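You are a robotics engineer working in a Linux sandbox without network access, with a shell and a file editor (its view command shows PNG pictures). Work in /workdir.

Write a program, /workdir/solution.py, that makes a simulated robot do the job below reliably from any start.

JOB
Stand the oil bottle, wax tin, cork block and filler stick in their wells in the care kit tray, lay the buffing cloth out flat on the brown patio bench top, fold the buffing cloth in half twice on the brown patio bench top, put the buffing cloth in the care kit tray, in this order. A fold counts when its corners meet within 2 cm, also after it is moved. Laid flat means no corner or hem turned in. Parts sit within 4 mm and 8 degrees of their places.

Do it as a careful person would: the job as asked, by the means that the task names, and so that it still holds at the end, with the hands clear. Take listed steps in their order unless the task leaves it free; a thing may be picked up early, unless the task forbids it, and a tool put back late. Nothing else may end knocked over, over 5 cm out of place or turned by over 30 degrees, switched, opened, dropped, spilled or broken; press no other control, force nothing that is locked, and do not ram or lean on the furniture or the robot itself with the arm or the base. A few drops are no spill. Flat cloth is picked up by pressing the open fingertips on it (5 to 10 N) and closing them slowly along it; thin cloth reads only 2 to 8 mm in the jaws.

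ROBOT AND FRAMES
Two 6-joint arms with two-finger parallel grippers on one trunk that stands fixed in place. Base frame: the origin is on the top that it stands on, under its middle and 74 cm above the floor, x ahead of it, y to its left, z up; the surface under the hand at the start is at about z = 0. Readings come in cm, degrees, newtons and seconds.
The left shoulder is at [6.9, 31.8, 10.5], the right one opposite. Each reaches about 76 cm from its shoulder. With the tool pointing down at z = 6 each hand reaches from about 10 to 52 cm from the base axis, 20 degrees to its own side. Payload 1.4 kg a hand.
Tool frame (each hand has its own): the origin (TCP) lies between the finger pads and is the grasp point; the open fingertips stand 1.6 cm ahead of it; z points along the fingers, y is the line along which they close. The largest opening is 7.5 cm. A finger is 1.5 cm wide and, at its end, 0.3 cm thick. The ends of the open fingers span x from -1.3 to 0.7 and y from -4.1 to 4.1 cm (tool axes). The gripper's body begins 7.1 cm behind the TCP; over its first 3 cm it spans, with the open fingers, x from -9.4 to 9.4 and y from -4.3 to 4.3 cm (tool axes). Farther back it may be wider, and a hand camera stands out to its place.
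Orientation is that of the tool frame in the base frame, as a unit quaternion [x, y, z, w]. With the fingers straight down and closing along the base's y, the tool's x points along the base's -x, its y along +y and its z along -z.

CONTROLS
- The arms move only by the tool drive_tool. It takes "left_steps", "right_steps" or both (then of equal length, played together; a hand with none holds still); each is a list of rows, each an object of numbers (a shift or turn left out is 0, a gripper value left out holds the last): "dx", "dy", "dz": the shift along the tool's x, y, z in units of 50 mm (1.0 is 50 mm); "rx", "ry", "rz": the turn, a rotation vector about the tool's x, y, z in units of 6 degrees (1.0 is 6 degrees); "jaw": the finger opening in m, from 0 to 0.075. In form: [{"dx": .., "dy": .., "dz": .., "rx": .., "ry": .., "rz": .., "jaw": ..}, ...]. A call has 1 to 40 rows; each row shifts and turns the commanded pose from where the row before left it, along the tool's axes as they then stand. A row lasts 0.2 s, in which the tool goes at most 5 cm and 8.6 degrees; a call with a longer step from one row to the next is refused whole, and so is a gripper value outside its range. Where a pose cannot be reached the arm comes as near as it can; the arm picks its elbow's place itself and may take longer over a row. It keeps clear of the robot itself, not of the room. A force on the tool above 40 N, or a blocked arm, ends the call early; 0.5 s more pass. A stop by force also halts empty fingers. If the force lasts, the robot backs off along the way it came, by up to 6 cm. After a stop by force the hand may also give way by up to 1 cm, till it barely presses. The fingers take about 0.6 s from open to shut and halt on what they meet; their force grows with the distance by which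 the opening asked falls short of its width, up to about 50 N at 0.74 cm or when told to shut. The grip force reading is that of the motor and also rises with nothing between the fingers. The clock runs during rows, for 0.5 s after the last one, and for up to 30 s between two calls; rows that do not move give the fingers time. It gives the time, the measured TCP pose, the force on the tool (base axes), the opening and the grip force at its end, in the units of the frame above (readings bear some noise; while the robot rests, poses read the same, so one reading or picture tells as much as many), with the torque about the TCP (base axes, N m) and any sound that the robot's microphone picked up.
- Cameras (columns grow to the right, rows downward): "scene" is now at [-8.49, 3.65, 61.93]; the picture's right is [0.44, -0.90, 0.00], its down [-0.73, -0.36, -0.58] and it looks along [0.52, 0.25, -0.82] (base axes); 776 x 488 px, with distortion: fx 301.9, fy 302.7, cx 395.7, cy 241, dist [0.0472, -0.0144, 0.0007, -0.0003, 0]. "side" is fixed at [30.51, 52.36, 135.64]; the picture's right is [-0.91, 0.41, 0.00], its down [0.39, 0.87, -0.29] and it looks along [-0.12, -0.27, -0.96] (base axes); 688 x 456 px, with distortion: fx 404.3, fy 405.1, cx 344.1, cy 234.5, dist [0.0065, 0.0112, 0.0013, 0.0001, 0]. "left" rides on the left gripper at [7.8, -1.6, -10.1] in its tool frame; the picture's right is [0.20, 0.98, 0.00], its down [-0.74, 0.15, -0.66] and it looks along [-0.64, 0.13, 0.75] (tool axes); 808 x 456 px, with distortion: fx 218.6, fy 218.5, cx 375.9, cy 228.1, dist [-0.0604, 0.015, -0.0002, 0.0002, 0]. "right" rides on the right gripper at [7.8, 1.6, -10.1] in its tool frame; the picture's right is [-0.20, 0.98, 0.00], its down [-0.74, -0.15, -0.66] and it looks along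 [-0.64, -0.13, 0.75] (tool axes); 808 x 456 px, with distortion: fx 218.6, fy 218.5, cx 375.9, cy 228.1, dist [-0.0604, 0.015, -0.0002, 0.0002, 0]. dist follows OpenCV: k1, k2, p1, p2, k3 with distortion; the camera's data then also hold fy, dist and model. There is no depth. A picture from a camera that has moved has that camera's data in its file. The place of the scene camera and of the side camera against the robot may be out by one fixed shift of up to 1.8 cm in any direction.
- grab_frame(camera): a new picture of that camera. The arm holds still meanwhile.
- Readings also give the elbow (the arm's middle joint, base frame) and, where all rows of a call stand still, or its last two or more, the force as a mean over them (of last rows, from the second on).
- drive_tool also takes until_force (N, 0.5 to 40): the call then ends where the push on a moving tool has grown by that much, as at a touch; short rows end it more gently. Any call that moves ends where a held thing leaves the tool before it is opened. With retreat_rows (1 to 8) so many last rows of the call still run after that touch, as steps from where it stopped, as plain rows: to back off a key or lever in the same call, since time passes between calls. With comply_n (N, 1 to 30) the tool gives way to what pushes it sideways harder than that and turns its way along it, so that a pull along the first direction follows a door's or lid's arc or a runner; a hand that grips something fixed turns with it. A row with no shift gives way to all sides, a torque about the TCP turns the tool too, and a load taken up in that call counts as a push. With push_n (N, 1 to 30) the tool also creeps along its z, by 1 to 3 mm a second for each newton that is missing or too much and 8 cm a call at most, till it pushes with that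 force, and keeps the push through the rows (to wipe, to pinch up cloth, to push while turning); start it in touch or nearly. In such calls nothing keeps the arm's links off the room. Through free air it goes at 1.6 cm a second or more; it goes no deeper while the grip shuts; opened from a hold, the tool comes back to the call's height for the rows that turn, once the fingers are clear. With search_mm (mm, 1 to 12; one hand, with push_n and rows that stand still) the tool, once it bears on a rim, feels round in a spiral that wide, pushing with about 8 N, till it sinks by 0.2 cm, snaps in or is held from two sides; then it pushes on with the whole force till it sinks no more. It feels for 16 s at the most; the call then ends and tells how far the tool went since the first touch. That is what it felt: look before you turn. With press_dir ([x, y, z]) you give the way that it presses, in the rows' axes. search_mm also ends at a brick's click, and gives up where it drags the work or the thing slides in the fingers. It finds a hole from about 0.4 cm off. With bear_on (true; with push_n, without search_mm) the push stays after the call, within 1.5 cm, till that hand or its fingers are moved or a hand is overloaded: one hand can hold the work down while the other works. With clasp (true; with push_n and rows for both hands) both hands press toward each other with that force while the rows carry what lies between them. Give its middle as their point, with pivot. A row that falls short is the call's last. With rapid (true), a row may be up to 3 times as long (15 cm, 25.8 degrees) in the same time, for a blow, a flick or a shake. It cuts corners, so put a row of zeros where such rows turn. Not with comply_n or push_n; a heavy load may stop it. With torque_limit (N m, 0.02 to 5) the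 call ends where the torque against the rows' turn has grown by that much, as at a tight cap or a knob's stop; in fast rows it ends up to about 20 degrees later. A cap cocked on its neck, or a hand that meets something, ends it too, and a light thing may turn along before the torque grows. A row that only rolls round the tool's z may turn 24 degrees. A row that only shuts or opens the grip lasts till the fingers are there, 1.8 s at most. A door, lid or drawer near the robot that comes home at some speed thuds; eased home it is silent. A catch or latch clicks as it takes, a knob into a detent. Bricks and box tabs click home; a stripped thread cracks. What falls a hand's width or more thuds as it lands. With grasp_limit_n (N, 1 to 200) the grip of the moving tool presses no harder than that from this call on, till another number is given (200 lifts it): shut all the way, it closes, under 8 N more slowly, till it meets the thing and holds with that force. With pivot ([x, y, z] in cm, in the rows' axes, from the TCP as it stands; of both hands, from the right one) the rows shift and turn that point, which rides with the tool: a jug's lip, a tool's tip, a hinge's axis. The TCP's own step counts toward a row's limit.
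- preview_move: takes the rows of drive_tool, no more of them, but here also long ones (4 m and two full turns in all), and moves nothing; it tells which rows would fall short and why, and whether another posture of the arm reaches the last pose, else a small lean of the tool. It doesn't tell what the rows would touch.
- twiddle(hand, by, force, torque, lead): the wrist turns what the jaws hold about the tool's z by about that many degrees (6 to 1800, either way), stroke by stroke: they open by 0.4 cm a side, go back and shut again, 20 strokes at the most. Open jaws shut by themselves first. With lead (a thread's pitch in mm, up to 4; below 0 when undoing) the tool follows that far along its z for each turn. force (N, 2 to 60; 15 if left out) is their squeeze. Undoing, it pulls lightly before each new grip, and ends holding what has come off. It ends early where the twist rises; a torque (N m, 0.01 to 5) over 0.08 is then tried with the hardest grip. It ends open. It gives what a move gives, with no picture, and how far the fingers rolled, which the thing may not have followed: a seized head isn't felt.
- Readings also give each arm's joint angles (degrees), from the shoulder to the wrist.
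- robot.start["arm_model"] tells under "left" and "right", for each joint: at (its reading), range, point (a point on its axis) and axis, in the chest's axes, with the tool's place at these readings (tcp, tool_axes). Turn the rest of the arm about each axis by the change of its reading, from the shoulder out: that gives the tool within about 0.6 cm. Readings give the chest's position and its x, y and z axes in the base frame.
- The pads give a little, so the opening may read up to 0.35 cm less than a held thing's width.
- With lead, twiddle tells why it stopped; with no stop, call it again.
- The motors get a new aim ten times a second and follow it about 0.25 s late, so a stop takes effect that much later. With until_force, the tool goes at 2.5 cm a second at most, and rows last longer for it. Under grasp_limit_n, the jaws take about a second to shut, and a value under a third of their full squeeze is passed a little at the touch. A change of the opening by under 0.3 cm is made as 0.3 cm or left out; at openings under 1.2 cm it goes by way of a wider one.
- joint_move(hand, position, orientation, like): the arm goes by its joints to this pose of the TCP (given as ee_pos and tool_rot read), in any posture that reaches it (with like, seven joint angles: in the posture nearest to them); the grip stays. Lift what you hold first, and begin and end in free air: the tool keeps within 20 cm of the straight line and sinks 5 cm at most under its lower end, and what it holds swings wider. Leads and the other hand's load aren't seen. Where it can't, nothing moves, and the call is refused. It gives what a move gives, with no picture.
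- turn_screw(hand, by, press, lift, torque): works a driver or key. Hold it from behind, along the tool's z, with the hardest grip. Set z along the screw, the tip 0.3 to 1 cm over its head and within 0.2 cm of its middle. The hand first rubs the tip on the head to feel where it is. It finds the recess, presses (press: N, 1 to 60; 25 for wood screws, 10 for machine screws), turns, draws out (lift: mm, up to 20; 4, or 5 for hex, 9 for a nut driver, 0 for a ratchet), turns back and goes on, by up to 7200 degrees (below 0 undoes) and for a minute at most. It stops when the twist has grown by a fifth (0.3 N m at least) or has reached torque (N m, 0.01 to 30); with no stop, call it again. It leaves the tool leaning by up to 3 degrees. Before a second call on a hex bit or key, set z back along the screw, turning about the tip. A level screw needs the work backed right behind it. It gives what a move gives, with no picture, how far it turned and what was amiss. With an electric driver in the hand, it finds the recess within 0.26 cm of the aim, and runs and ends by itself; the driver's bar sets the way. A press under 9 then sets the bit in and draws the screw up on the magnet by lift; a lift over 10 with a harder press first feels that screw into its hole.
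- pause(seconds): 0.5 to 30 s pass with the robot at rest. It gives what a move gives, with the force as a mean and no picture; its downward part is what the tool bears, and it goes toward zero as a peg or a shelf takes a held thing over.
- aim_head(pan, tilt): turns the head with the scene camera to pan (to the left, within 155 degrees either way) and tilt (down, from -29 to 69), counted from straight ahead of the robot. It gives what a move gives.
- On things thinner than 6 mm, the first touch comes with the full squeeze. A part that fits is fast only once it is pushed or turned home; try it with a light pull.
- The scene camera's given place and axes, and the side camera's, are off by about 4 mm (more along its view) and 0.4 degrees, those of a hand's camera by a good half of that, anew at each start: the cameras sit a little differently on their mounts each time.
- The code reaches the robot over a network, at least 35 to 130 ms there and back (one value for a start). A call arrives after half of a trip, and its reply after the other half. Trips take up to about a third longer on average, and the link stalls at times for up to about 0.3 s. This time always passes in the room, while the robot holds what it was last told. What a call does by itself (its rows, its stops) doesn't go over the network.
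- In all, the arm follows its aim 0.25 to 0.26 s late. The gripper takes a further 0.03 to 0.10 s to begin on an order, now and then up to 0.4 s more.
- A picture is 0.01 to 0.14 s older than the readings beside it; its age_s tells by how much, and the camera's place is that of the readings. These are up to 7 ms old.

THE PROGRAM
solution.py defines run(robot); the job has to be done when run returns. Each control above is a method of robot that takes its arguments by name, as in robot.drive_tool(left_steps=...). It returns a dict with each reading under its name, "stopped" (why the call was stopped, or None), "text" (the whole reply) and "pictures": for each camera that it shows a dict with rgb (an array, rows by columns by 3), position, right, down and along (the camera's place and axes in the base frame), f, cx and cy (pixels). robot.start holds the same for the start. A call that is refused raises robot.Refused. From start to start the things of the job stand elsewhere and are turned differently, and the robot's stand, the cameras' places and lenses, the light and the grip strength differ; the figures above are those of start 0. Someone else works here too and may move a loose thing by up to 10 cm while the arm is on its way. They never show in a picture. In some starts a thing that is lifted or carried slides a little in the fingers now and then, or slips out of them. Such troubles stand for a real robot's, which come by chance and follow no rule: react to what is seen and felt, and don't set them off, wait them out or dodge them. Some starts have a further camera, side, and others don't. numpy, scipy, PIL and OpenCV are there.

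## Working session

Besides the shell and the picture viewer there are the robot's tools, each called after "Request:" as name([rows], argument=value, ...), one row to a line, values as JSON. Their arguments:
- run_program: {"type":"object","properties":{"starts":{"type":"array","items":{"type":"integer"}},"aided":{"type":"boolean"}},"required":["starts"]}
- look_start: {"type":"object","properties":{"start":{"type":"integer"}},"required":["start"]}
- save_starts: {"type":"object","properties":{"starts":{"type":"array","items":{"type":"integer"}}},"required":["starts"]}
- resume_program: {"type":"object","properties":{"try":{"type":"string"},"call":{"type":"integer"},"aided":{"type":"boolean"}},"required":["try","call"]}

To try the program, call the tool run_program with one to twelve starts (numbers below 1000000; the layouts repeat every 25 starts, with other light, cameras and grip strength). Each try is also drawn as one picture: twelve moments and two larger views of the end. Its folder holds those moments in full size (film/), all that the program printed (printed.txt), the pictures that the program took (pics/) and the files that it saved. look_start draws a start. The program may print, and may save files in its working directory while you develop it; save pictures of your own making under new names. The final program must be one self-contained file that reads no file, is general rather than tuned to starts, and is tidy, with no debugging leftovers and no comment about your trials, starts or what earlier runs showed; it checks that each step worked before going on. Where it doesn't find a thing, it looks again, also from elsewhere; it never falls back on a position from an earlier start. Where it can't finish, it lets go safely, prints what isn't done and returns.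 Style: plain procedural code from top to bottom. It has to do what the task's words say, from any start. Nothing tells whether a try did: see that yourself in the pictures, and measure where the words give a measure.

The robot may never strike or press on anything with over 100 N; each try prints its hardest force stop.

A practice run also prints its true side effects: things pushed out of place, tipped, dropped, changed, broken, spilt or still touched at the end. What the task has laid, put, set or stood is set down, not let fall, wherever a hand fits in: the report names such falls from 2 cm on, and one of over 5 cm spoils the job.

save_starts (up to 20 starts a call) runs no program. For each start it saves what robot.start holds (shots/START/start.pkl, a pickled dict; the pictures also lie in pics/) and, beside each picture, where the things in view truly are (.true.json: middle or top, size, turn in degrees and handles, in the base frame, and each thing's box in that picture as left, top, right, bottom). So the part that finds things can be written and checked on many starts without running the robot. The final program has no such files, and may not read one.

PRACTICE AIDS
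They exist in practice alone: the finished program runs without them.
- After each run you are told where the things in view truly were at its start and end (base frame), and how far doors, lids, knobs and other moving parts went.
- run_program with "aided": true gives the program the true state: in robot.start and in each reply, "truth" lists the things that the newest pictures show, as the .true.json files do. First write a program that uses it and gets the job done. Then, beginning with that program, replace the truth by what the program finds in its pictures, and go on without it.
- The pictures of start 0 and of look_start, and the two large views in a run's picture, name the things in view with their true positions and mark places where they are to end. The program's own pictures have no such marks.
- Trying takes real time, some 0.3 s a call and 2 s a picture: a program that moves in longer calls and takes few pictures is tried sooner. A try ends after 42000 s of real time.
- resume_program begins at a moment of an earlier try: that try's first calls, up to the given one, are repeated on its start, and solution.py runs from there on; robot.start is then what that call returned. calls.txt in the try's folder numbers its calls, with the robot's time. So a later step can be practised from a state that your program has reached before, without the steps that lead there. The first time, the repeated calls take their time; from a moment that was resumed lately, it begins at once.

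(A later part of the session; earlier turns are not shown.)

Request:
run_program(starts=[209,210,211,212,213,214,215,216,217,218,219,220], aided=true)

```text
start 209: the program ran to its end; ended at 1343 s after 624 calls; force stops 0; side effects: none; picture: runs/217_start209/film.png
truly, at the start (base frame, cm): worktop oil bottle middle [54.4, 25.4, 5.2], turned -25.0 degrees; wax tin middle [54.9, 18.1, 1.9], turned 95.0 degrees; cork block middle [43.8, -7.7, 1.9], turned 152.0 degrees; filler stick middle [58.6, 31.2, 3.4], turned -152.0 degrees; buffing cloth middle [13.7, 60.1, 1.9], its own corners [[26.6, 63.6, 0.1], [14.1, 66.2, 0.1], [3.9, 66.8, 0.1], [7.7, 51.4, 0.2]], 22% lying open; brown patio bench top top [27.0, -15.0, 0.0], turned -90.0 degrees; care kit tray top [28.6, 17.0, 0.6], turned -90.0 degrees; care kit tray middle [32.5, 17.0, 1.8], turned 90.0 degrees
truly, at the end (base frame, cm): worktop oil bottle middle [44.6, 8.2, 5.8], turned -37.0 degrees; wax tin middle [44.9, 14.7, 2.5], turned 60.0 degrees; cork block middle [44.7, 21.9, 2.5], turned -91.0 degrees; filler stick middle [44.7, 26.9, 4.0], turned -176.0 degrees; buffing cloth middle [27.9, 15.6, 1.0], its own corners [[18.9, 8.1, 1.4], [18.7, 8.5, 0.7], [18.9, 8.3, 0.8], [18.7, 8.2, 1.2]], 25% lying open; brown patio bench top top [27.0, -15.0, 0.0], turned -90.0 degrees; care kit tray top [28.6, 17.0, 0.6], turned -90.0 degrees; care kit carton middle [4.5, -61.0, 5.5], turned 96.0 degrees

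start 210: the program ran to its end; ended at 2209 s after 1103 calls; force stops 0; side effects: none; picture: runs/217_start210/film.png
truly, at the start (base frame, cm): worktop oil bottle middle [50.5, 35.7, 5.2], turned 106.0 degrees; wax tin middle [56.0, -1.6, 1.9], turned 92.0 degrees; cork block middle [55.9, 16.3, 1.9], turned -67.0 degrees; filler stick middle [42.9, -7.3, 3.4], turned -99.0 degrees; buffing cloth middle [4.4, 58.5, 1.7], its own corners [[16.8, 63.7, 0.2], [4.3, 64.1, 0.1], [-8.8, 61.3, 0.0], [1.4, 50.6, 0.1]], 25% lying open; brown patio bench top top [27.0, -15.0, 0.0], turned -90.0 degrees; care kit tray top [28.6, 17.0, 0.6], turned -90.0 degrees; care kit tray middle [32.5, 17.0, 1.8], turned 90.0 degrees
truly, at the end (base frame, cm): worktop oil bottle middle [44.8, 8.2, 5.8], turned 52.0 degrees; wax tin middle [44.7, 14.7, 2.5], turned -22.0 degrees; cork block middle [44.7, 22.0, 2.5], turned -90.0 degrees; filler stick middle [44.8, 26.8, 4.0], turned -75.0 degrees; buffing cloth middle [28.8, 15.8, 1.1], its own corners [[21.8, 9.9, 0.9], [19.9, 7.8, 0.7], [20.9, 7.7, 1.8], [21.0, 7.8, 0.9]], 25% lying open; brown patio bench top top [27.0, -15.0, 0.0], turned -90.0 degrees; care kit tray top [28.6, 16.9, 0.6], turned -90.0 degrees; care kit carton middle [4.5, -61.0, 5.5], turned 96.0 degrees

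start 211: the program ran to its end; ended at 1905 s after 865 calls; force stops 0; side effects: none; picture: runs/217_start211/film.png
truly, at the start (base frame, cm): worktop oil bottle middle [55.0, 28.2, 5.2], turned 93.0 degrees; wax tin middle [56.5, 5.5, 1.9], turned 107.0 degrees; cork block middle [54.4, 16.1, 1.9], turned -52.0 degrees; filler stick middle [42.1, -14.8, 3.4], turned 15.0 degrees; buffing cloth middle [14.3, 58.5, 2.0], its own corners [[25.8, 61.0, 0.5], [13.6, 63.1, 0.1], [2.3, 62.5, 0.1], [9.6, 49.5, 0.1]], 21% lying open; brown patio bench top top [27.0, -20.0, 0.0], turned -90.0 degrees; care kit tray top [28.6, 12.0, 0.6], turned -90.0 degrees; care kit tray middle [32.5, 12.0, 1.8], turned 90.0 degrees
truly, at the end (base frame, cm): worktop oil bottle middle [44.8, 3.1, 5.8], turned 45.0 degrees; wax tin middle [44.7, 9.6, 2.5], turned 165.0 degrees; cork block middle [44.6, 17.1, 2.5], turned 90.0 degrees; filler stick middle [44.7, 21.9, 4.0], turned 26.0 degrees; buffing cloth middle [35.8, -22.7, 0.2], its own corners [[55.0, -39.0, 0.1], [51.4, -4.3, 0.9], [17.0, -7.7, 0.1], [19.6, -41.0, 0.7]], 96% lying open; brown patio bench top top [27.0, -20.0, 0.0], turned -90.0 degrees; care kit tray top [28.6, 12.0, 0.6], turned -90.0 degrees; care kit carton middle [4.5, -66.0, 5.5], turned 96.0 degrees

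start 212: the program ran to its end; ended at 1542 s after 719 calls; force stops 1, the hardest at 51 N; side effects: none; picture: runs/217_start212/film.png
truly, at the start (base frame, cm): worktop oil bottle middle [54.3, 3.3, 5.2], turned -174.0 degrees; wax tin middle [45.8, -11.7, 1.9], turned -175.0 degrees; cork block middle [49.3, 11.5, 1.9], turned -15.0 degrees; filler stick middle [39.9, -10.2, 3.4], turned -111.0 degrees; buffing cloth middle [0.2, 52.2, 2.1], its own corners [[12.3, 54.7, 0.1], [0.3, 57.3, 0.1], [-11.4, 57.5, 0.1], [-6.1, 43.8, 0.2]], 21% lying open; brown patio bench top top [22.0, -20.0, 0.0], turned -90.0 degrees; care kit tray top [23.6, 12.0, 0.6], turned -90.0 degrees; care kit tray middle [27.5, 12.0, 1.8], turned 90.0 degrees
truly, at the end (base frame, cm): worktop oil bottle middle [39.8, 3.1, 5.8], turned 162.0 degrees; wax tin middle [39.6, 9.7, 2.5], turned -112.0 degrees; cork block middle [39.7, 17.0, 2.5], turned 90.0 degrees; filler stick middle [39.8, 21.8, 4.0], turned -86.0 degrees; buffing cloth middle [23.1, 11.4, 1.0], its own corners [[13.2, 4.1, 1.4], [13.9, 5.2, 0.7], [13.9, 5.1, 0.8], [13.1, 3.8, 1.2]], 27% lying open; brown patio bench top top [22.0, -20.0, 0.0], turned -90.0 degrees; care kit tray top [23.5, 12.0, 0.6], turned -90.0 degrees; care kit carton middle [-0.5, -66.0, 5.5], turned 96.0 degrees

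start 213: the program ran to its end; ended at 1576 s after 755 calls; force stops 0; side effects: none; picture: runs/217_start213/film.png
truly, at the start (base frame, cm): worktop oil bottle middle [55.0, 20.6, 5.2], turned 121.0 degrees; wax tin middle [57.1, 2.3, 1.9], turned 141.0 degrees; cork block middle [47.6, -9.1, 1.9], turned 57.0 degrees; filler stick middle [42.6, 36.3, 3.4], turned 29.0 degrees; buffing cloth middle [14.4, 60.8, 2.2], its own corners [[27.1, 65.3, 0.2], [14.0, 65.6, 0.1], [1.5, 63.8, 0.2], [10.2, 53.0, 0.1]], 20% lying open; brown patio bench top top [27.0, -15.0, 0.0], turned -90.0 degrees; care kit tray top [28.6, 17.0, 0.6], turned -90.0 degrees; care kit tray middle [32.5, 17.0, 1.8], turned 90.0 degrees
truly, at the end (base frame, cm): worktop oil bottle middle [44.6, 8.1, 5.8], turned 97.0 degrees; wax tin middle [44.6, 14.7, 2.5], turned -169.0 degrees; cork block middle [44.7, 22.1, 2.5], turned 90.0 degrees; filler stick middle [44.6, 26.8, 4.0], turned 16.0 degrees; buffing cloth middle [28.5, 17.0, 1.0], its own corners [[19.7, 8.3, 1.6], [20.3, 9.7, 0.7], [20.2, 9.4, 1.0], [19.9, 8.4, 0.7]], 27% lying open; brown patio bench top top [27.0, -15.0, 0.0], turned -90.0 degrees; care kit tray top [28.5, 17.0, 0.6], turned -90.0 degrees; care kit carton middle [4.5, -61.0, 5.5], turned 96.0 degrees

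start 214: the program ran to its end; ended at 1337 s after 606 calls; force stops 0; side effects: none; picture: runs/217_start214/film.png
truly, at the start (base frame, cm): worktop oil bottle middle [55.1, 39.3, 5.2], turned -79.0 degrees; wax tin middle [50.0, -11.7, 1.9], turned -146.0 degrees; cork block middle [53.9, 28.9, 1.9], turned 158.0 degrees; filler stick middle [54.1, 21.7, 3.4], turned -180.0 degrees; buffing cloth middle [3.9, 57.7, 2.0], its own corners [[17.3, 60.3, 0.1], [4.2, 62.1, 0.1], [-8.4, 63.5, 0.1], [0.4, 49.6, 0.1]], 21% lying open; brown patio bench top top [27.0, -15.0, 0.0], turned -90.0 degrees; care kit tray top [28.6, 17.0, 0.6], turned -90.0 degrees
truly, at the end (base frame, cm): worktop oil bottle middle [44.6, 8.3, 5.8], turned -127.0 degrees; wax tin middle [44.5, 14.6, 2.5], turned 45.0 degrees; cork block middle [44.7, 22.0, 2.5], turned 90.0 degrees; filler stick middle [44.7, 26.8, 4.0], turned -180.0 degrees; buffing cloth middle [28.5, 16.5, 1.0], its own corners [[19.3, 9.5, 0.7], [20.0, 8.5, 2.2], [19.4, 8.5, 2.0], [19.7, 9.6, 0.9]], 25% lying open; brown patio bench top top [27.0, -15.0, 0.0], turned -90.0 degrees; care kit tray top [28.5, 17.0, 0.6], turned -90.0 degrees; care kit carton middle [4.5, -61.0, 5.5], turned 96.0 degrees

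start 215: the program ran to its end; ended at 1993 s after 947 calls; force stops 0; side effects: none; picture: runs/217_start215/film.png
truly, at the start (base frame, cm): worktop oil bottle middle [53.3, 17.5, 5.2], turned 167.0 degrees; wax tin middle [60.2, 29.5, 1.9], turned -121.0 degrees; cork block middle [54.7, -10.0, 1.9], turned 130.0 degrees; filler stick middle [46.7, -6.7, 3.4], turned -79.0 degrees; buffing cloth middle [8.0, 64.9, 1.9], its own corners [[20.4, 67.6, 0.6], [8.2, 70.4, 0.1], [-4.0, 70.7, 0.1], [2.9, 55.6, 0.1]], 23% lying open; brown patio bench top top [27.0, -15.0, 0.0], turned -90.0 degrees; care kit tray top [28.6, 17.0, 0.6], turned -90.0 degrees; care kit tray middle [32.5, 17.0, 1.8], turned 90.0 degrees
truly, at the end (base frame, cm): worktop oil bottle middle [44.6, 8.3, 5.8], turned 143.0 degrees; wax tin middle [44.5, 14.7, 2.5], turned -170.0 degrees; cork block middle [44.6, 22.1, 2.5], turned -90.0 degrees; filler stick middle [44.6, 26.9, 4.0], turned -67.0 degrees; buffing cloth middle [36.8, -17.2, 0.2], its own corners [[19.1, -35.1, 0.1], [20.6, -0.3, 0.2], [54.0, 0.7, 0.1], [54.6, -34.4, 0.1]], 97% lying open; brown patio bench top top [27.0, -15.0, 0.0], turned -90.0 degrees; care kit tray top [28.5, 17.0, 0.6], turned -90.0 degrees; care kit carton middle [4.5, -61.0, 5.5], turned 96.0 degrees

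start 216: the program ran to its end; ended at 1065 s after 515 calls; force stops 0; side effects: none; picture: runs/217_start216/film.png
truly, at the start (base frame, cm): worktop oil bottle middle [56.7, 10.5, 5.2], turned -87.0 degrees; wax tin middle [54.4, -0.2, 1.9], turned -94.0 degrees; cork block middle [39.0, 37.7, 1.9], turned 78.0 degrees; filler stick middle [52.5, 29.7, 3.4], turned -128.0 degrees; buffing cloth middle [7.5, 63.5, 2.1], its own corners [[19.2, 67.2, 0.1], [7.0, 69.5, 0.1], [-3.2, 69.6, 0.3], [3.3, 54.6, 0.2]], 23% lying open; brown patio bench top top [27.0, -15.0, 0.0], turned -90.0 degrees; care kit tray top [28.6, 17.0, 0.6], turned -90.0 degrees; care kit tray middle [32.5, 17.0, 1.8], turned 90.0 degrees
truly, at the end (base frame, cm): worktop oil bottle middle [44.6, 8.1, 5.8], turned -111.0 degrees; wax tin middle [44.5, 14.6, 2.5], turned -46.0 degrees; cork block middle [44.6, 22.1, 2.5], turned 90.0 degrees; filler stick middle [44.8, 26.8, 4.0], turned -140.0 degrees; buffing cloth middle [28.3, 16.7, 1.0], its own corners [[19.6, 8.9, 0.7], [19.3, 8.9, 1.2], [19.1, 8.7, 0.9], [19.9, 8.8, 0.9]], 26% lying open; brown patio bench top top [27.0, -15.0, 0.0], turned -90.0 degrees; care kit tray top [28.5, 17.0, 0.6], turned -90.0 degrees; care kit carton middle [4.5, -61.0, 5.5], turned 96.0 degrees

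start 217: the program ran to its end; ended at 1698 s after 805 calls; force stops 0; side effects: none; picture: runs/217_start217/film.png
truly, at the start (base frame, cm): worktop oil bottle middle [53.0, 7.0, 5.2], turned 17.0 degrees; wax tin middle [49.4, -9.6, 1.9], turned -6.0 degrees; cork block middle [55.1, 34.9, 1.9], turned -23.0 degrees; filler stick middle [55.4, 12.6, 3.4], turned -171.0 degrees; buffing cloth middle [13.7, 58.0, 1.8], its own corners [[26.6, 61.2, 0.2], [13.4, 62.3, 0.1], [-0.1, 62.5, 0.1], [9.2, 49.5, 0.1]], 25% lying open; brown patio bench top top [27.0, -15.0, 0.0], turned -90.0 degrees; care kit tray top [28.6, 17.0, 0.6], turned -90.0 degrees; care kit tray middle [32.5, 17.0, 1.8], turned 90.0 degrees
truly, at the end (base frame, cm): worktop oil bottle middle [44.6, 8.3, 5.8], turned -6.0 degrees; wax tin middle [44.6, 14.7, 2.5], turned 174.0 degrees; cork block middle [44.7, 22.0, 2.5], turned -89.0 degrees; filler stick middle [44.6, 26.7, 4.0], turned -159.0 degrees; buffing cloth middle [28.5, 17.6, 1.0], its own corners [[19.6, 7.6, 1.8], [35.9, 26.5, 0.8], [18.8, 8.9, 0.7], [18.7, 8.9, 1.3]], 27% lying open; brown patio bench top top [27.0, -15.0, 0.0], turned -90.0 degrees; care kit tray top [28.5, 16.7, 0.6], turned -89.0 degrees; care kit carton middle [4.5, -61.0, 5.5], turned 96.0 degrees

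start 218: the program ran to its end; ended at 1483 s after 698 calls; force stops 0; side effects: none; picture: runs/217_start218/film.png
truly, at the start (base frame, cm): worktop oil bottle middle [46.6, 41.5, 5.2], turned -126.0 degrees; wax tin middle [55.8, -4.1, 1.9], turned 173.0 degrees; cork block middle [55.3, 19.3, 1.9], turned 88.0 degrees; filler stick middle [54.3, 26.3, 3.4], turned -56.0 degrees; buffing cloth middle [11.4, 66.7, 2.1], its own corners [[24.1, 68.9, 0.2], [11.5, 72.3, 0.1], [2.1, 74.6, 0.1], [5.4, 58.4, 0.1]], 21% lying open; brown patio bench top top [27.0, -10.0, 0.0], turned -90.0 degrees; care kit tray top [28.6, 22.0, 0.6], turned -90.0 degrees; care kit tray middle [32.5, 22.0, 1.8], turned 90.0 degrees; care kit carton middle [4.5, -56.0, 5.5], turned 96.0 degrees
truly, at the end (base frame, cm): worktop oil bottle middle [44.6, 13.3, 5.8], turned -175.0 degrees; wax tin middle [44.7, 19.8, 2.5], turned -54.0 degrees; cork block middle [44.8, 27.1, 2.5], turned 90.0 degrees; filler stick middle [44.8, 31.9, 4.0], turned -56.0 degrees; buffing cloth middle [28.4, 21.3, 1.0], its own corners [[36.1, 11.9, 1.5], [35.4, 12.2, 0.9], [35.4, 12.1, 0.7], [36.1, 11.8, 1.7]], 26% lying open; brown patio bench top top [27.0, -10.0, 0.0], turned -90.0 degrees; care kit tray top [28.6, 22.0, 0.6], turned -90.0 degrees; care kit carton middle [4.5, -56.0, 5.5], turned 96.0 degrees; care kit tray middle [32.5, 22.0, 1.8], turned 90.0 degrees; unit leg carton middle [-10.5, -90.0, 8.0], turned 82.0 degrees

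start 219: the program ran to its end; ended at 1941 s after 862 calls; force stops 1, the hardest at 56 N; side effects: none; picture: runs/217_start219/film.png
truly, at the start (base frame, cm): worktop oil bottle middle [45.1, 33.7, 5.2], turned -167.0 degrees; wax tin middle [54.1, -2.0, 1.9], turned 5.0 degrees; cork block middle [53.9, 11.1, 1.9], turned -116.0 degrees; filler stick middle [56.9, 19.7, 3.4], turned -114.0 degrees; buffing cloth middle [7.1, 63.3, 2.0], its own corners [[18.7, 68.1, 0.2], [5.1, 68.9, 0.1], [-4.9, 68.3, 0.1], [2.0, 54.2, 0.1]], 22% lying open; brown patio bench top top [27.0, -15.0, 0.0], turned -90.0 degrees; care kit tray top [28.6, 17.0, 0.6], turned -90.0 degrees; care kit tray middle [32.5, 17.0, 1.8], turned 90.0 degrees
truly, at the end (base frame, cm): worktop oil bottle middle [44.6, 8.2, 5.8], turned 75.0 degrees; wax tin middle [44.9, 14.6, 2.5], turned 115.0 degrees; cork block middle [44.6, 22.0, 2.5], turned -90.0 degrees; filler stick middle [44.6, 26.8, 4.0], turned -114.0 degrees; buffing cloth middle [36.7, -17.3, 0.2], its own corners [[54.1, 0.4, 0.1], [19.5, 0.2, 0.3], [19.0, -34.7, 0.3], [53.3, -34.5, 1.2]], 97% lying open; brown patio bench top top [27.0, -15.0, 0.0], turned -90.0 degrees; care kit tray top [28.6, 16.8, 0.6], turned -90.0 degrees; care kit carton middle [4.5, -61.0, 5.5], turned 96.0 degrees

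start 220: the program ran to its end; ended at 869 s after 429 calls; force stops 0; side effects: none; picture: runs/217_start220/film.png
truly, at the start (base frame, cm): worktop oil bottle middle [54.9, 27.0, 5.2], turned 121.0 degrees; wax tin middle [54.9, 17.5, 1.9], turned 81.0 degrees; cork block middle [48.0, -3.4, 1.9], turned -108.0 degrees; filler stick middle [48.5, 38.5, 3.4], turned -23.0 degrees; buffing cloth middle [6.5, 66.5, 2.2], its own corners [[18.7, 67.6, 0.4], [6.1, 70.8, 0.1], [-6.8, 70.0, 0.1], [5.2, 55.6, 0.1]], 20% lying open; brown patio bench top top [27.0, -10.0, 0.0], turned -90.0 degrees; care kit tray top [28.6, 22.0, 0.6], turned -90.0 degrees; care kit tray middle [32.5, 22.0, 1.8], turned 90.0 degrees; care kit carton middle [4.5, -56.0, 5.5], turned 96.0 degrees
truly, at the end (base frame, cm): worktop oil bottle middle [44.6, 13.3, 5.8], turned 85.0 degrees; wax tin middle [44.6, 19.9, 2.5], turned 77.0 degrees; cork block middle [44.6, 27.1, 2.5], turned -90.0 degrees; filler stick middle [44.7, 31.8, 4.0], turned -83.0 degrees; buffing cloth middle [28.3, 22.0, 1.0], its own corners [[19.2, 14.4, 1.3], [19.2, 14.3, 0.9], [19.7, 13.9, 0.9], [19.8, 14.3, 0.7]], 26% lying open; brown patio bench top top [27.0, -10.0, 0.0], turned -90.0 degrees; care kit tray top [28.6, 22.0, 0.6], turned -90.0 degrees; care kit carton middle [4.5, -56.0, 5.5], turned 96.0 degrees; care kit tray middle [32.5, 22.0, 1.8], turned 90.0 degrees; unit leg carton middle [-10.5, -90.0, 8.0], turned 82.0 degrees
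```

```bash
cd /workdir/dev && python3 sum2.py 217 2>&1; for s in 209 210 211 212 213 214 215 216 217 218 219 220; do echo -n "$s: "; grep "  tip \|^lay\|^@.* centred" ../runs/217_start$s/log.txt | sed -E 's/^lay.*/|/; s/^@.*/FOLD/; s/  tip \[ *([0-9]+)\. +(-?[0-9]+)\..*\] /(\1,\2)/' | tr '\n' ' '; echo; done
```

```text
== 217_start209 parts@309.4 0.22 0.37 OUT 0.9 IN 0.92(g0=0.6,s0.6) turned0.84 IN 0.91(g0=0.4,s0.9) turned0.83 turned0.79 IN 0.91(g2=0.6,s0.6) turned0.86 IN 0.96(g1=2.4,s2.0) 0.95(g0=2.0,s1.0) turned0.83 turned0.76 IN 0.98(g0=0.8,s0.6) 0.98(g3=0.7,s0.6) 1.0(g3=0.8,s-0.1) FOLD[486]0.3/0.5 FOLD[494]0.3/0.5 FOLD[502]0.3/0.5 FOLD[565]0.9 STOW[567]0.9 STOW[575]0.8 STOW[583]0.7 STOW[615]0.8 parts@1331.6
== 217_start210 !<the wax tin doesn't go into its well> !<the wax tin doesn't go into its well> parts@680.5 0.25 0.2 0.27 IN 0.45 OUT 0.9 IN 0.96(g2=2.7,s-1.2) 0.96(g2=2.0,s-0.8) turned0.87 turned0.76 IN 0.95(g3=1.7,s-0.8) 0.94(g2=1.3,s-1.8) 0.96(g2=1.6,s-1.2) 0.96(g2=1.3,s-0.7) FOLD[674]0.3/4.4 FOLD[682]0.4/4.1 FOLD[690]0.3/4.1 FOLD[753]8.3 STOW[755]8.3 STOW[763]7.8 !<the folded cloth's corners don't meet> 0.25 OUT 0.27 IN 0.42 OUT 0.73 IN 0.93(g2=1.7,s-0.3) turned0.95(g0=2.3,s-1.1) IN 0.96(g0=1.6,s-0.1) 0.96(g0=1.1,s-0.1) FOLD[972]1.5/2.7 FOLD[980]1.5/2.8 FOLD[1044]3.2 STOW[1046]3.2 STOW[1054]2.9 STOW[1062]3.0 STOW[1094]2.8 parts@2196.9
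== 217_start211 !<(left hand): the held thing left the tool; the c> parts@420.8 0.21 0.21 OUT 0.29 IN 0.44 OUT 0.88 IN 0.9 turned0.82 turned0.77 IN 0.92(g2=0.4,s0.7) turned0.9 turned0.86 IN 0.98(g3=0.6,s0.2) 0.98(g2=0.5,s0.2) !<(right hand): the arm was blocked (forearm on so> 0.33 IN 0.33 OUT 0.64 IN 0.8 OUT 0.55 IN 0.72 0.29 IN 0.6 TURN_ROUND 0.58 IN 0.63 OUT 0.82 IN 0.8 OUT 0.71 IN 0.84 turned0.9 IN 0.96(g0=1.1,s0.0) 0.96(g0=1.1,s0.0) 0.96(g0=1.1,s0.0) 0.96(g0=1.1,s-0.0) 0.96(g0=1.1,s-0.1)     if name=='flat' and job.reading['time']>LIMIT[0]: log(s); raise KeyError('time') KeyError: 'time'
== 217_start212 parts@356.8 0.21 0.28 IN 0.56 OUT 0.76 IN 0.96(g1=3.6,s2.4) turned0.9 turned0.84 IN 0.98(g0=0.7,s0.3) 0.98(g0=0.7,s0.4) moved0.98(g2=1.4,s-0.7) FOLD[397]0.2/0.3 FOLD[405]0.2/0.4 !<the fold has come out askew> 0.51 OUT 0.45 OUT 0.33 IN !<(left hand): the force on the tool passed its li> 0.63 IN 0.68 IN 0.98(g0=1.0,s-0.3) 0.98(g0=1.1,s-0.3) moved0.98(g2=1.6,s-1.2) FOLD[588]0.4/0.5 FOLD[596]0.5/0.5 FOLD[659]1.4 STOW[661]1.4 STOW[669]1.3 STOW[677]1.3 STOW[710]1.7 parts@1531.0
== 217_start213 parts@314.0 0.2 0.25 OUT 0.3 0.28 OUT 0.34 IN 0.3 OUT 0.32 IN 0.97(g0=2.0,s-2.4) turned0.93(g1=2.1,s0.1) turned0.92(g1=1.9,s0.1) IN 0.98(g1=1.1,s1.1) turned0.93(g0=1.4,s1.1) turned0.89 IN 0.97(g2=1.0,s-0.9) turned0.95(g1=2.0,s0.1) turned0.92(g1=1.6,s0.5) IN 0.99(g1=1.1,s0.8) 0.99(g1=0.7,s0.8) 0.98(g1=0.8,s0.2) FOLD[625]0.6/1.5 FOLD[633]0.6/1.4 FOLD[696]1.8 STOW[698]1.8 STOW[706]1.8 STOW[714]1.9 STOW[746]1.8 parts@1563.1
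== 217_start214 parts@311.5 0.21 0.37 OUT 0.42 IN 0.74 OUT 0.94(g2=2.7,s-1.7) IN 0.91(g2=1.4,s-1.0) turned0.87 IN 0.91(g3=0.9,s-1.1) turned0.9 IN 0.98(g3=1.1,s-0.0) turned0.9 turned0.85 IN 0.98(g0=1.2,s-0.5) 0.98(g0=1.3,s-0.7) 0.99(g0=1.3,s-0.4) FOLD[476]0.2/1.3 FOLD[484]0.2/1.2 FOLD[547]2.8 STOW[549]2.8 STOW[557]2.6 STOW[565]2.6 STOW[597]1.9 parts@1323.6
== 217_start215 parts@311.2 0.23 0.38 OUT 0.37 IN 0.99(g3=0.7,s0.1) 0.99(g3=0.7,s0.1) FOLD[310]1.1/1.4 FOLD[318]1.0/1.4 FOLD[381]2.6 STOW[383]2.6 STOW[391]2.1 STOW[399]1.9 !<the folded cloth's corners don't meet> 0.26 OUT 0.29 IN 0.45 OUT 0.84 IN 0.91(g0=0.9,s2.1) turned0.87 turned0.85 IN 0.9 turned0.81 turned0.78 IN 0.95(g1=2.3,s2.9) turned0.94(g0=2.4,s-0.1) turned0.92(g0=2.3,s-0.9) IN 0.98(g0=0.8,s-0.1) 0.98(g0=0.8,s0.0) FOLD[692]0.9/1.1 FOLD[700]0.9/1.1 FOLD[763]1.9 STOW[765]1.9 STOW[773]1.5 STOW[781]1.4 STOW[813]1.4 !<the folded cloth's corners don't meet> 0.25 0.35 IN 0.47 OUT 0.37 IN 0.93(g1=2.0,s2.5) turned0.88 turned0.79 IN 0.97(g1=0.8,s1.1)     if name=='flat' and job.reading['time']>LIMIT[0]: log(s); raise KeyError('time') KeyError: 'time'
== 217_start216 parts@306.9 0.23 0.36 IN 0.47 OUT 0.81 IN 0.96(g1=3.7,s2.4) turned0.93(g0=4.2,s-1.0) turned0.88 IN 0.98(g0=1.0,s-0.3) 0.98(g0=1.1,s-0.4) FOLD[377]0.6/0.6 FOLD[385]0.6/0.6 FOLD[393]0.6/0.6 FOLD[456]0.7 STOW[458]0.7 STOW[466]0.8 STOW[474]0.7 STOW[506]0.8 parts@1050.7
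== 217_start217 parts@311.7 0.25 0.27 OUT 0.37 IN !<left hand out of reach, approached as far as the> !<a hand didn't get to its place> 0.39 IN 0.63 OUT 0.94(g3=1.9,s-0.8) 0.98(g2=0.9,s-1.6) 0.99(g2=0.8,s-1.2) 0.98(g2=0.9,s-1.3) 0.98(g2=0.8,s-1.3) IN 0.99(g2=0.4,s-0.8) 0.99(g0=0.5,s-0.8) 0.99(g3=0.5,s-0.6) !<the cloth isn't held by its middle> 0.65 OUT 0.95(g1=3.7,s1.5) 0.96(g1=1.3,s1.2) IN 0.85 turned0.78 turned0.71 IN 0.94(g2=0.5,s-0.8) turned0.93(g2=1.2,s1.9) IN 0.98(g2=0.6,s0.9) 0.98(g2=0.6,s0.9) 0.99(g0=0.4,s0.1) FOLD[659]0.2/0.6 FOLD[667]0.2/0.6 FOLD[730]24.8 STOW[732]24.8 STOW[740]24.8 STOW[748]24.8 STOW[756]24.8 STOW[764]24.7 STOW[796]25.0 parts@1687.1
== 217_start218 parts@295.7 0.21 0.31 OUT 0.69 IN 0.9 turned0.91(g0=1.3,s-0.0) IN 0.94(g1=3.4,s2.3) turned0.85 turned0.73 IN 0.87 turned0.87 IN 0.76 IN 0.81 TURN_ROUND 0.78 IN 0.81 OUT 0.97(g1=1.8,s-0.5) OUT 0.95(g0=2.7,s-1.6) IN 0.97(g1=1.5,s2.2) 0.98(g1=0.9,s0.2) FOLD[568]0.3/0.5 FOLD[576]0.4/0.4 FOLD[639]1.7 STOW[641]1.7 STOW[649]1.4 STOW[657]1.4 STOW[689]1.3 parts@1473.5
== 217_start219 parts@324.4 0.22 0.38 OUT !<right hand out of reach, approached as far as th> 0.39 OUT !<the fingers don't get hold of the cloth> 0.39 OUT !<right hand out of reach, approached as far as th> 0.4 OUT !<right hand out of reach, approached as far as th> 0.25 OUT 0.37 OUT !<(left hand): the force on the tool passed its li> 0.39 OUT 0.36 OUT 0.36 IN 0.71 OUT 0.78 IN 0.8 IN 0.72 OUT 0.94(g3=1.7,s0.9) 0.97(g3=1.7,s0.6) 0.96(g3=1.6,s-0.0) FOLD[536]0.6/1.2 FOLD[544]0.5/1.3 !<right hand out of reach, approached as far as th> 0.26 OUT 0.34 IN 0.46 OUT 0.37 IN 0.88 turned0.85 turned0.86 IN 0.9 turned0.83 IN 0.91(g0=1.1,s-0.1) turned0.79 turned0.8 IN 0.91(g2=0.3,s-0.2) turned0.89 IN 0.97(g0=0.8,s0.2) 0.97(g0=0.9,s-0.0)     if name=='flat' and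 job.reading['time']>LIMIT[0]: log(s); raise KeyError('time') KeyError: 'time'
== 217_start220 parts@265.6 0.2 0.34 OUT 0.38 IN 0.96(g1=1.7,s2.6) 0.99(g1=0.6,s1.3) 0.99(g1=0.6,s0.5) FOLD[299]0.7/0.7 FOLD[307]0.7/0.7 FOLD[315]0.7/0.7 FOLD[378]0.7 STOW[380]0.7 STOW[388]0.8 STOW[420]0.9 parts@854.4
209: | | | | | (20,-1)0.19 (20,-35)0.04 (56,-34)0.01 (55,2)0.11 | (20,0)0.06 (20,-36)0.22 (56,-34)0.18 (56,1)0.17 FOLD 
210: | | | (21,0)0.04 (18,-34)0.36 (53,-37)0.28 (56,-1)0.24 | (20,0)0.13 (20,-35)0.01 (56,-35)0.24 (56,-0)0.22 FOLD | | | | (19,-2)0.15 (20,-38)0.81 | (19,-0)0.68 (19,-0)0.42 (19,-36)0.24 (55,-35)0.43 (54,-1)0.22 FOLD 
211: | | | | | | (20,-4)0.08 (20,-39)0.09 (55,-39)0.12 (55,-4)0.08 FOLD | | | | | | | | | | | | (19,-7)0.44 (20,-42)0.05 (56,-39)0.01 (53,-4)0.19 
212: | | | (18,-4)2.74 | (20,-3)0.12 (19,-39)0.11 (54,-39)0.09 (55,-4)0.06 FOLD | | | | | (19,-3)0.04 (19,-39)0.09 (54,-39)0.12 (55,-3)0.05 FOLD 
213: | | | | | (20,2)0.07 (20,-34)0.62 (20,-34)0.24 (55,-35)-0.04 (56,1)0.54 | (19,1)0.69 (19,1)0.69 | (20,0)0.07 (20,-35)0.32 (56,-35)-0.01 (56,0)0.79 | (20,0)0.85 (20,0)0.44 (20,-35)0.18 (56,-34)0.44 (56,1)0.13 FOLD 
214: | | | (20,2)0.86 | | | (21,0)0.1 (19,-35)0.15 (54,-37)0.57 | (20,0)0.11 (20,-35)0.07 (56,-35)0.15 (56,-0)0.58 FOLD 
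215: | | (20,0)0.03 (20,-35)0.01 (56,-35)0.06 (56,0)0.11 FOLD | | | | | | (20,-1)0.74 | (20,0)0.04 (20,-35)0.16 (55,-35)0.19 (56,-0)0.08 FOLD | | | | 
216: | | | (15,0)1.2 | (19,1)0.05 (20,-35)0.1 (56,-34)0.03 (56,1)0.09 FOLD 
217: | | | | (20,2)0.12 (19,-32)0.15 (54,-35)0.19 (55,0)0.14 | (17,-4)0.07 (20,-39)0.09 (56,-37)0.15 (53,-1)0.21 FOLD | (20,1)0.14 (18,-34)0.07 (53,-36)0.11 (54,0)0.12 | | | (19,0)0.05 (20,-35)0.05 (56,-33)-0.01 (54,3)0.05 FOLD 
218: | | | (20,3)1.25 | | | | | (20,2)1.08 | (23,1)0.52 (21,-34)0.07 (57,-36)0.21 (57,-1)1.32 | (20,-1)0.27 (20,-36)0.09 (57,-33)0.17 (54,3)0.27 FOLD 
219: | | | | | | | | | | | | | (20,-0)0.04 (20,-36)-0.16 (54,-35)0.01 (54,0)0.1 FOLD | | | | | | | | (20,-1)0.07 (20,-36)0.01 (54,-35)0.21 (55,0)0.28 
220: | | (18,-3)0.18 (20,-39)0.22 (56,-34)0.14 (53,1)0.09 FOLD 
```

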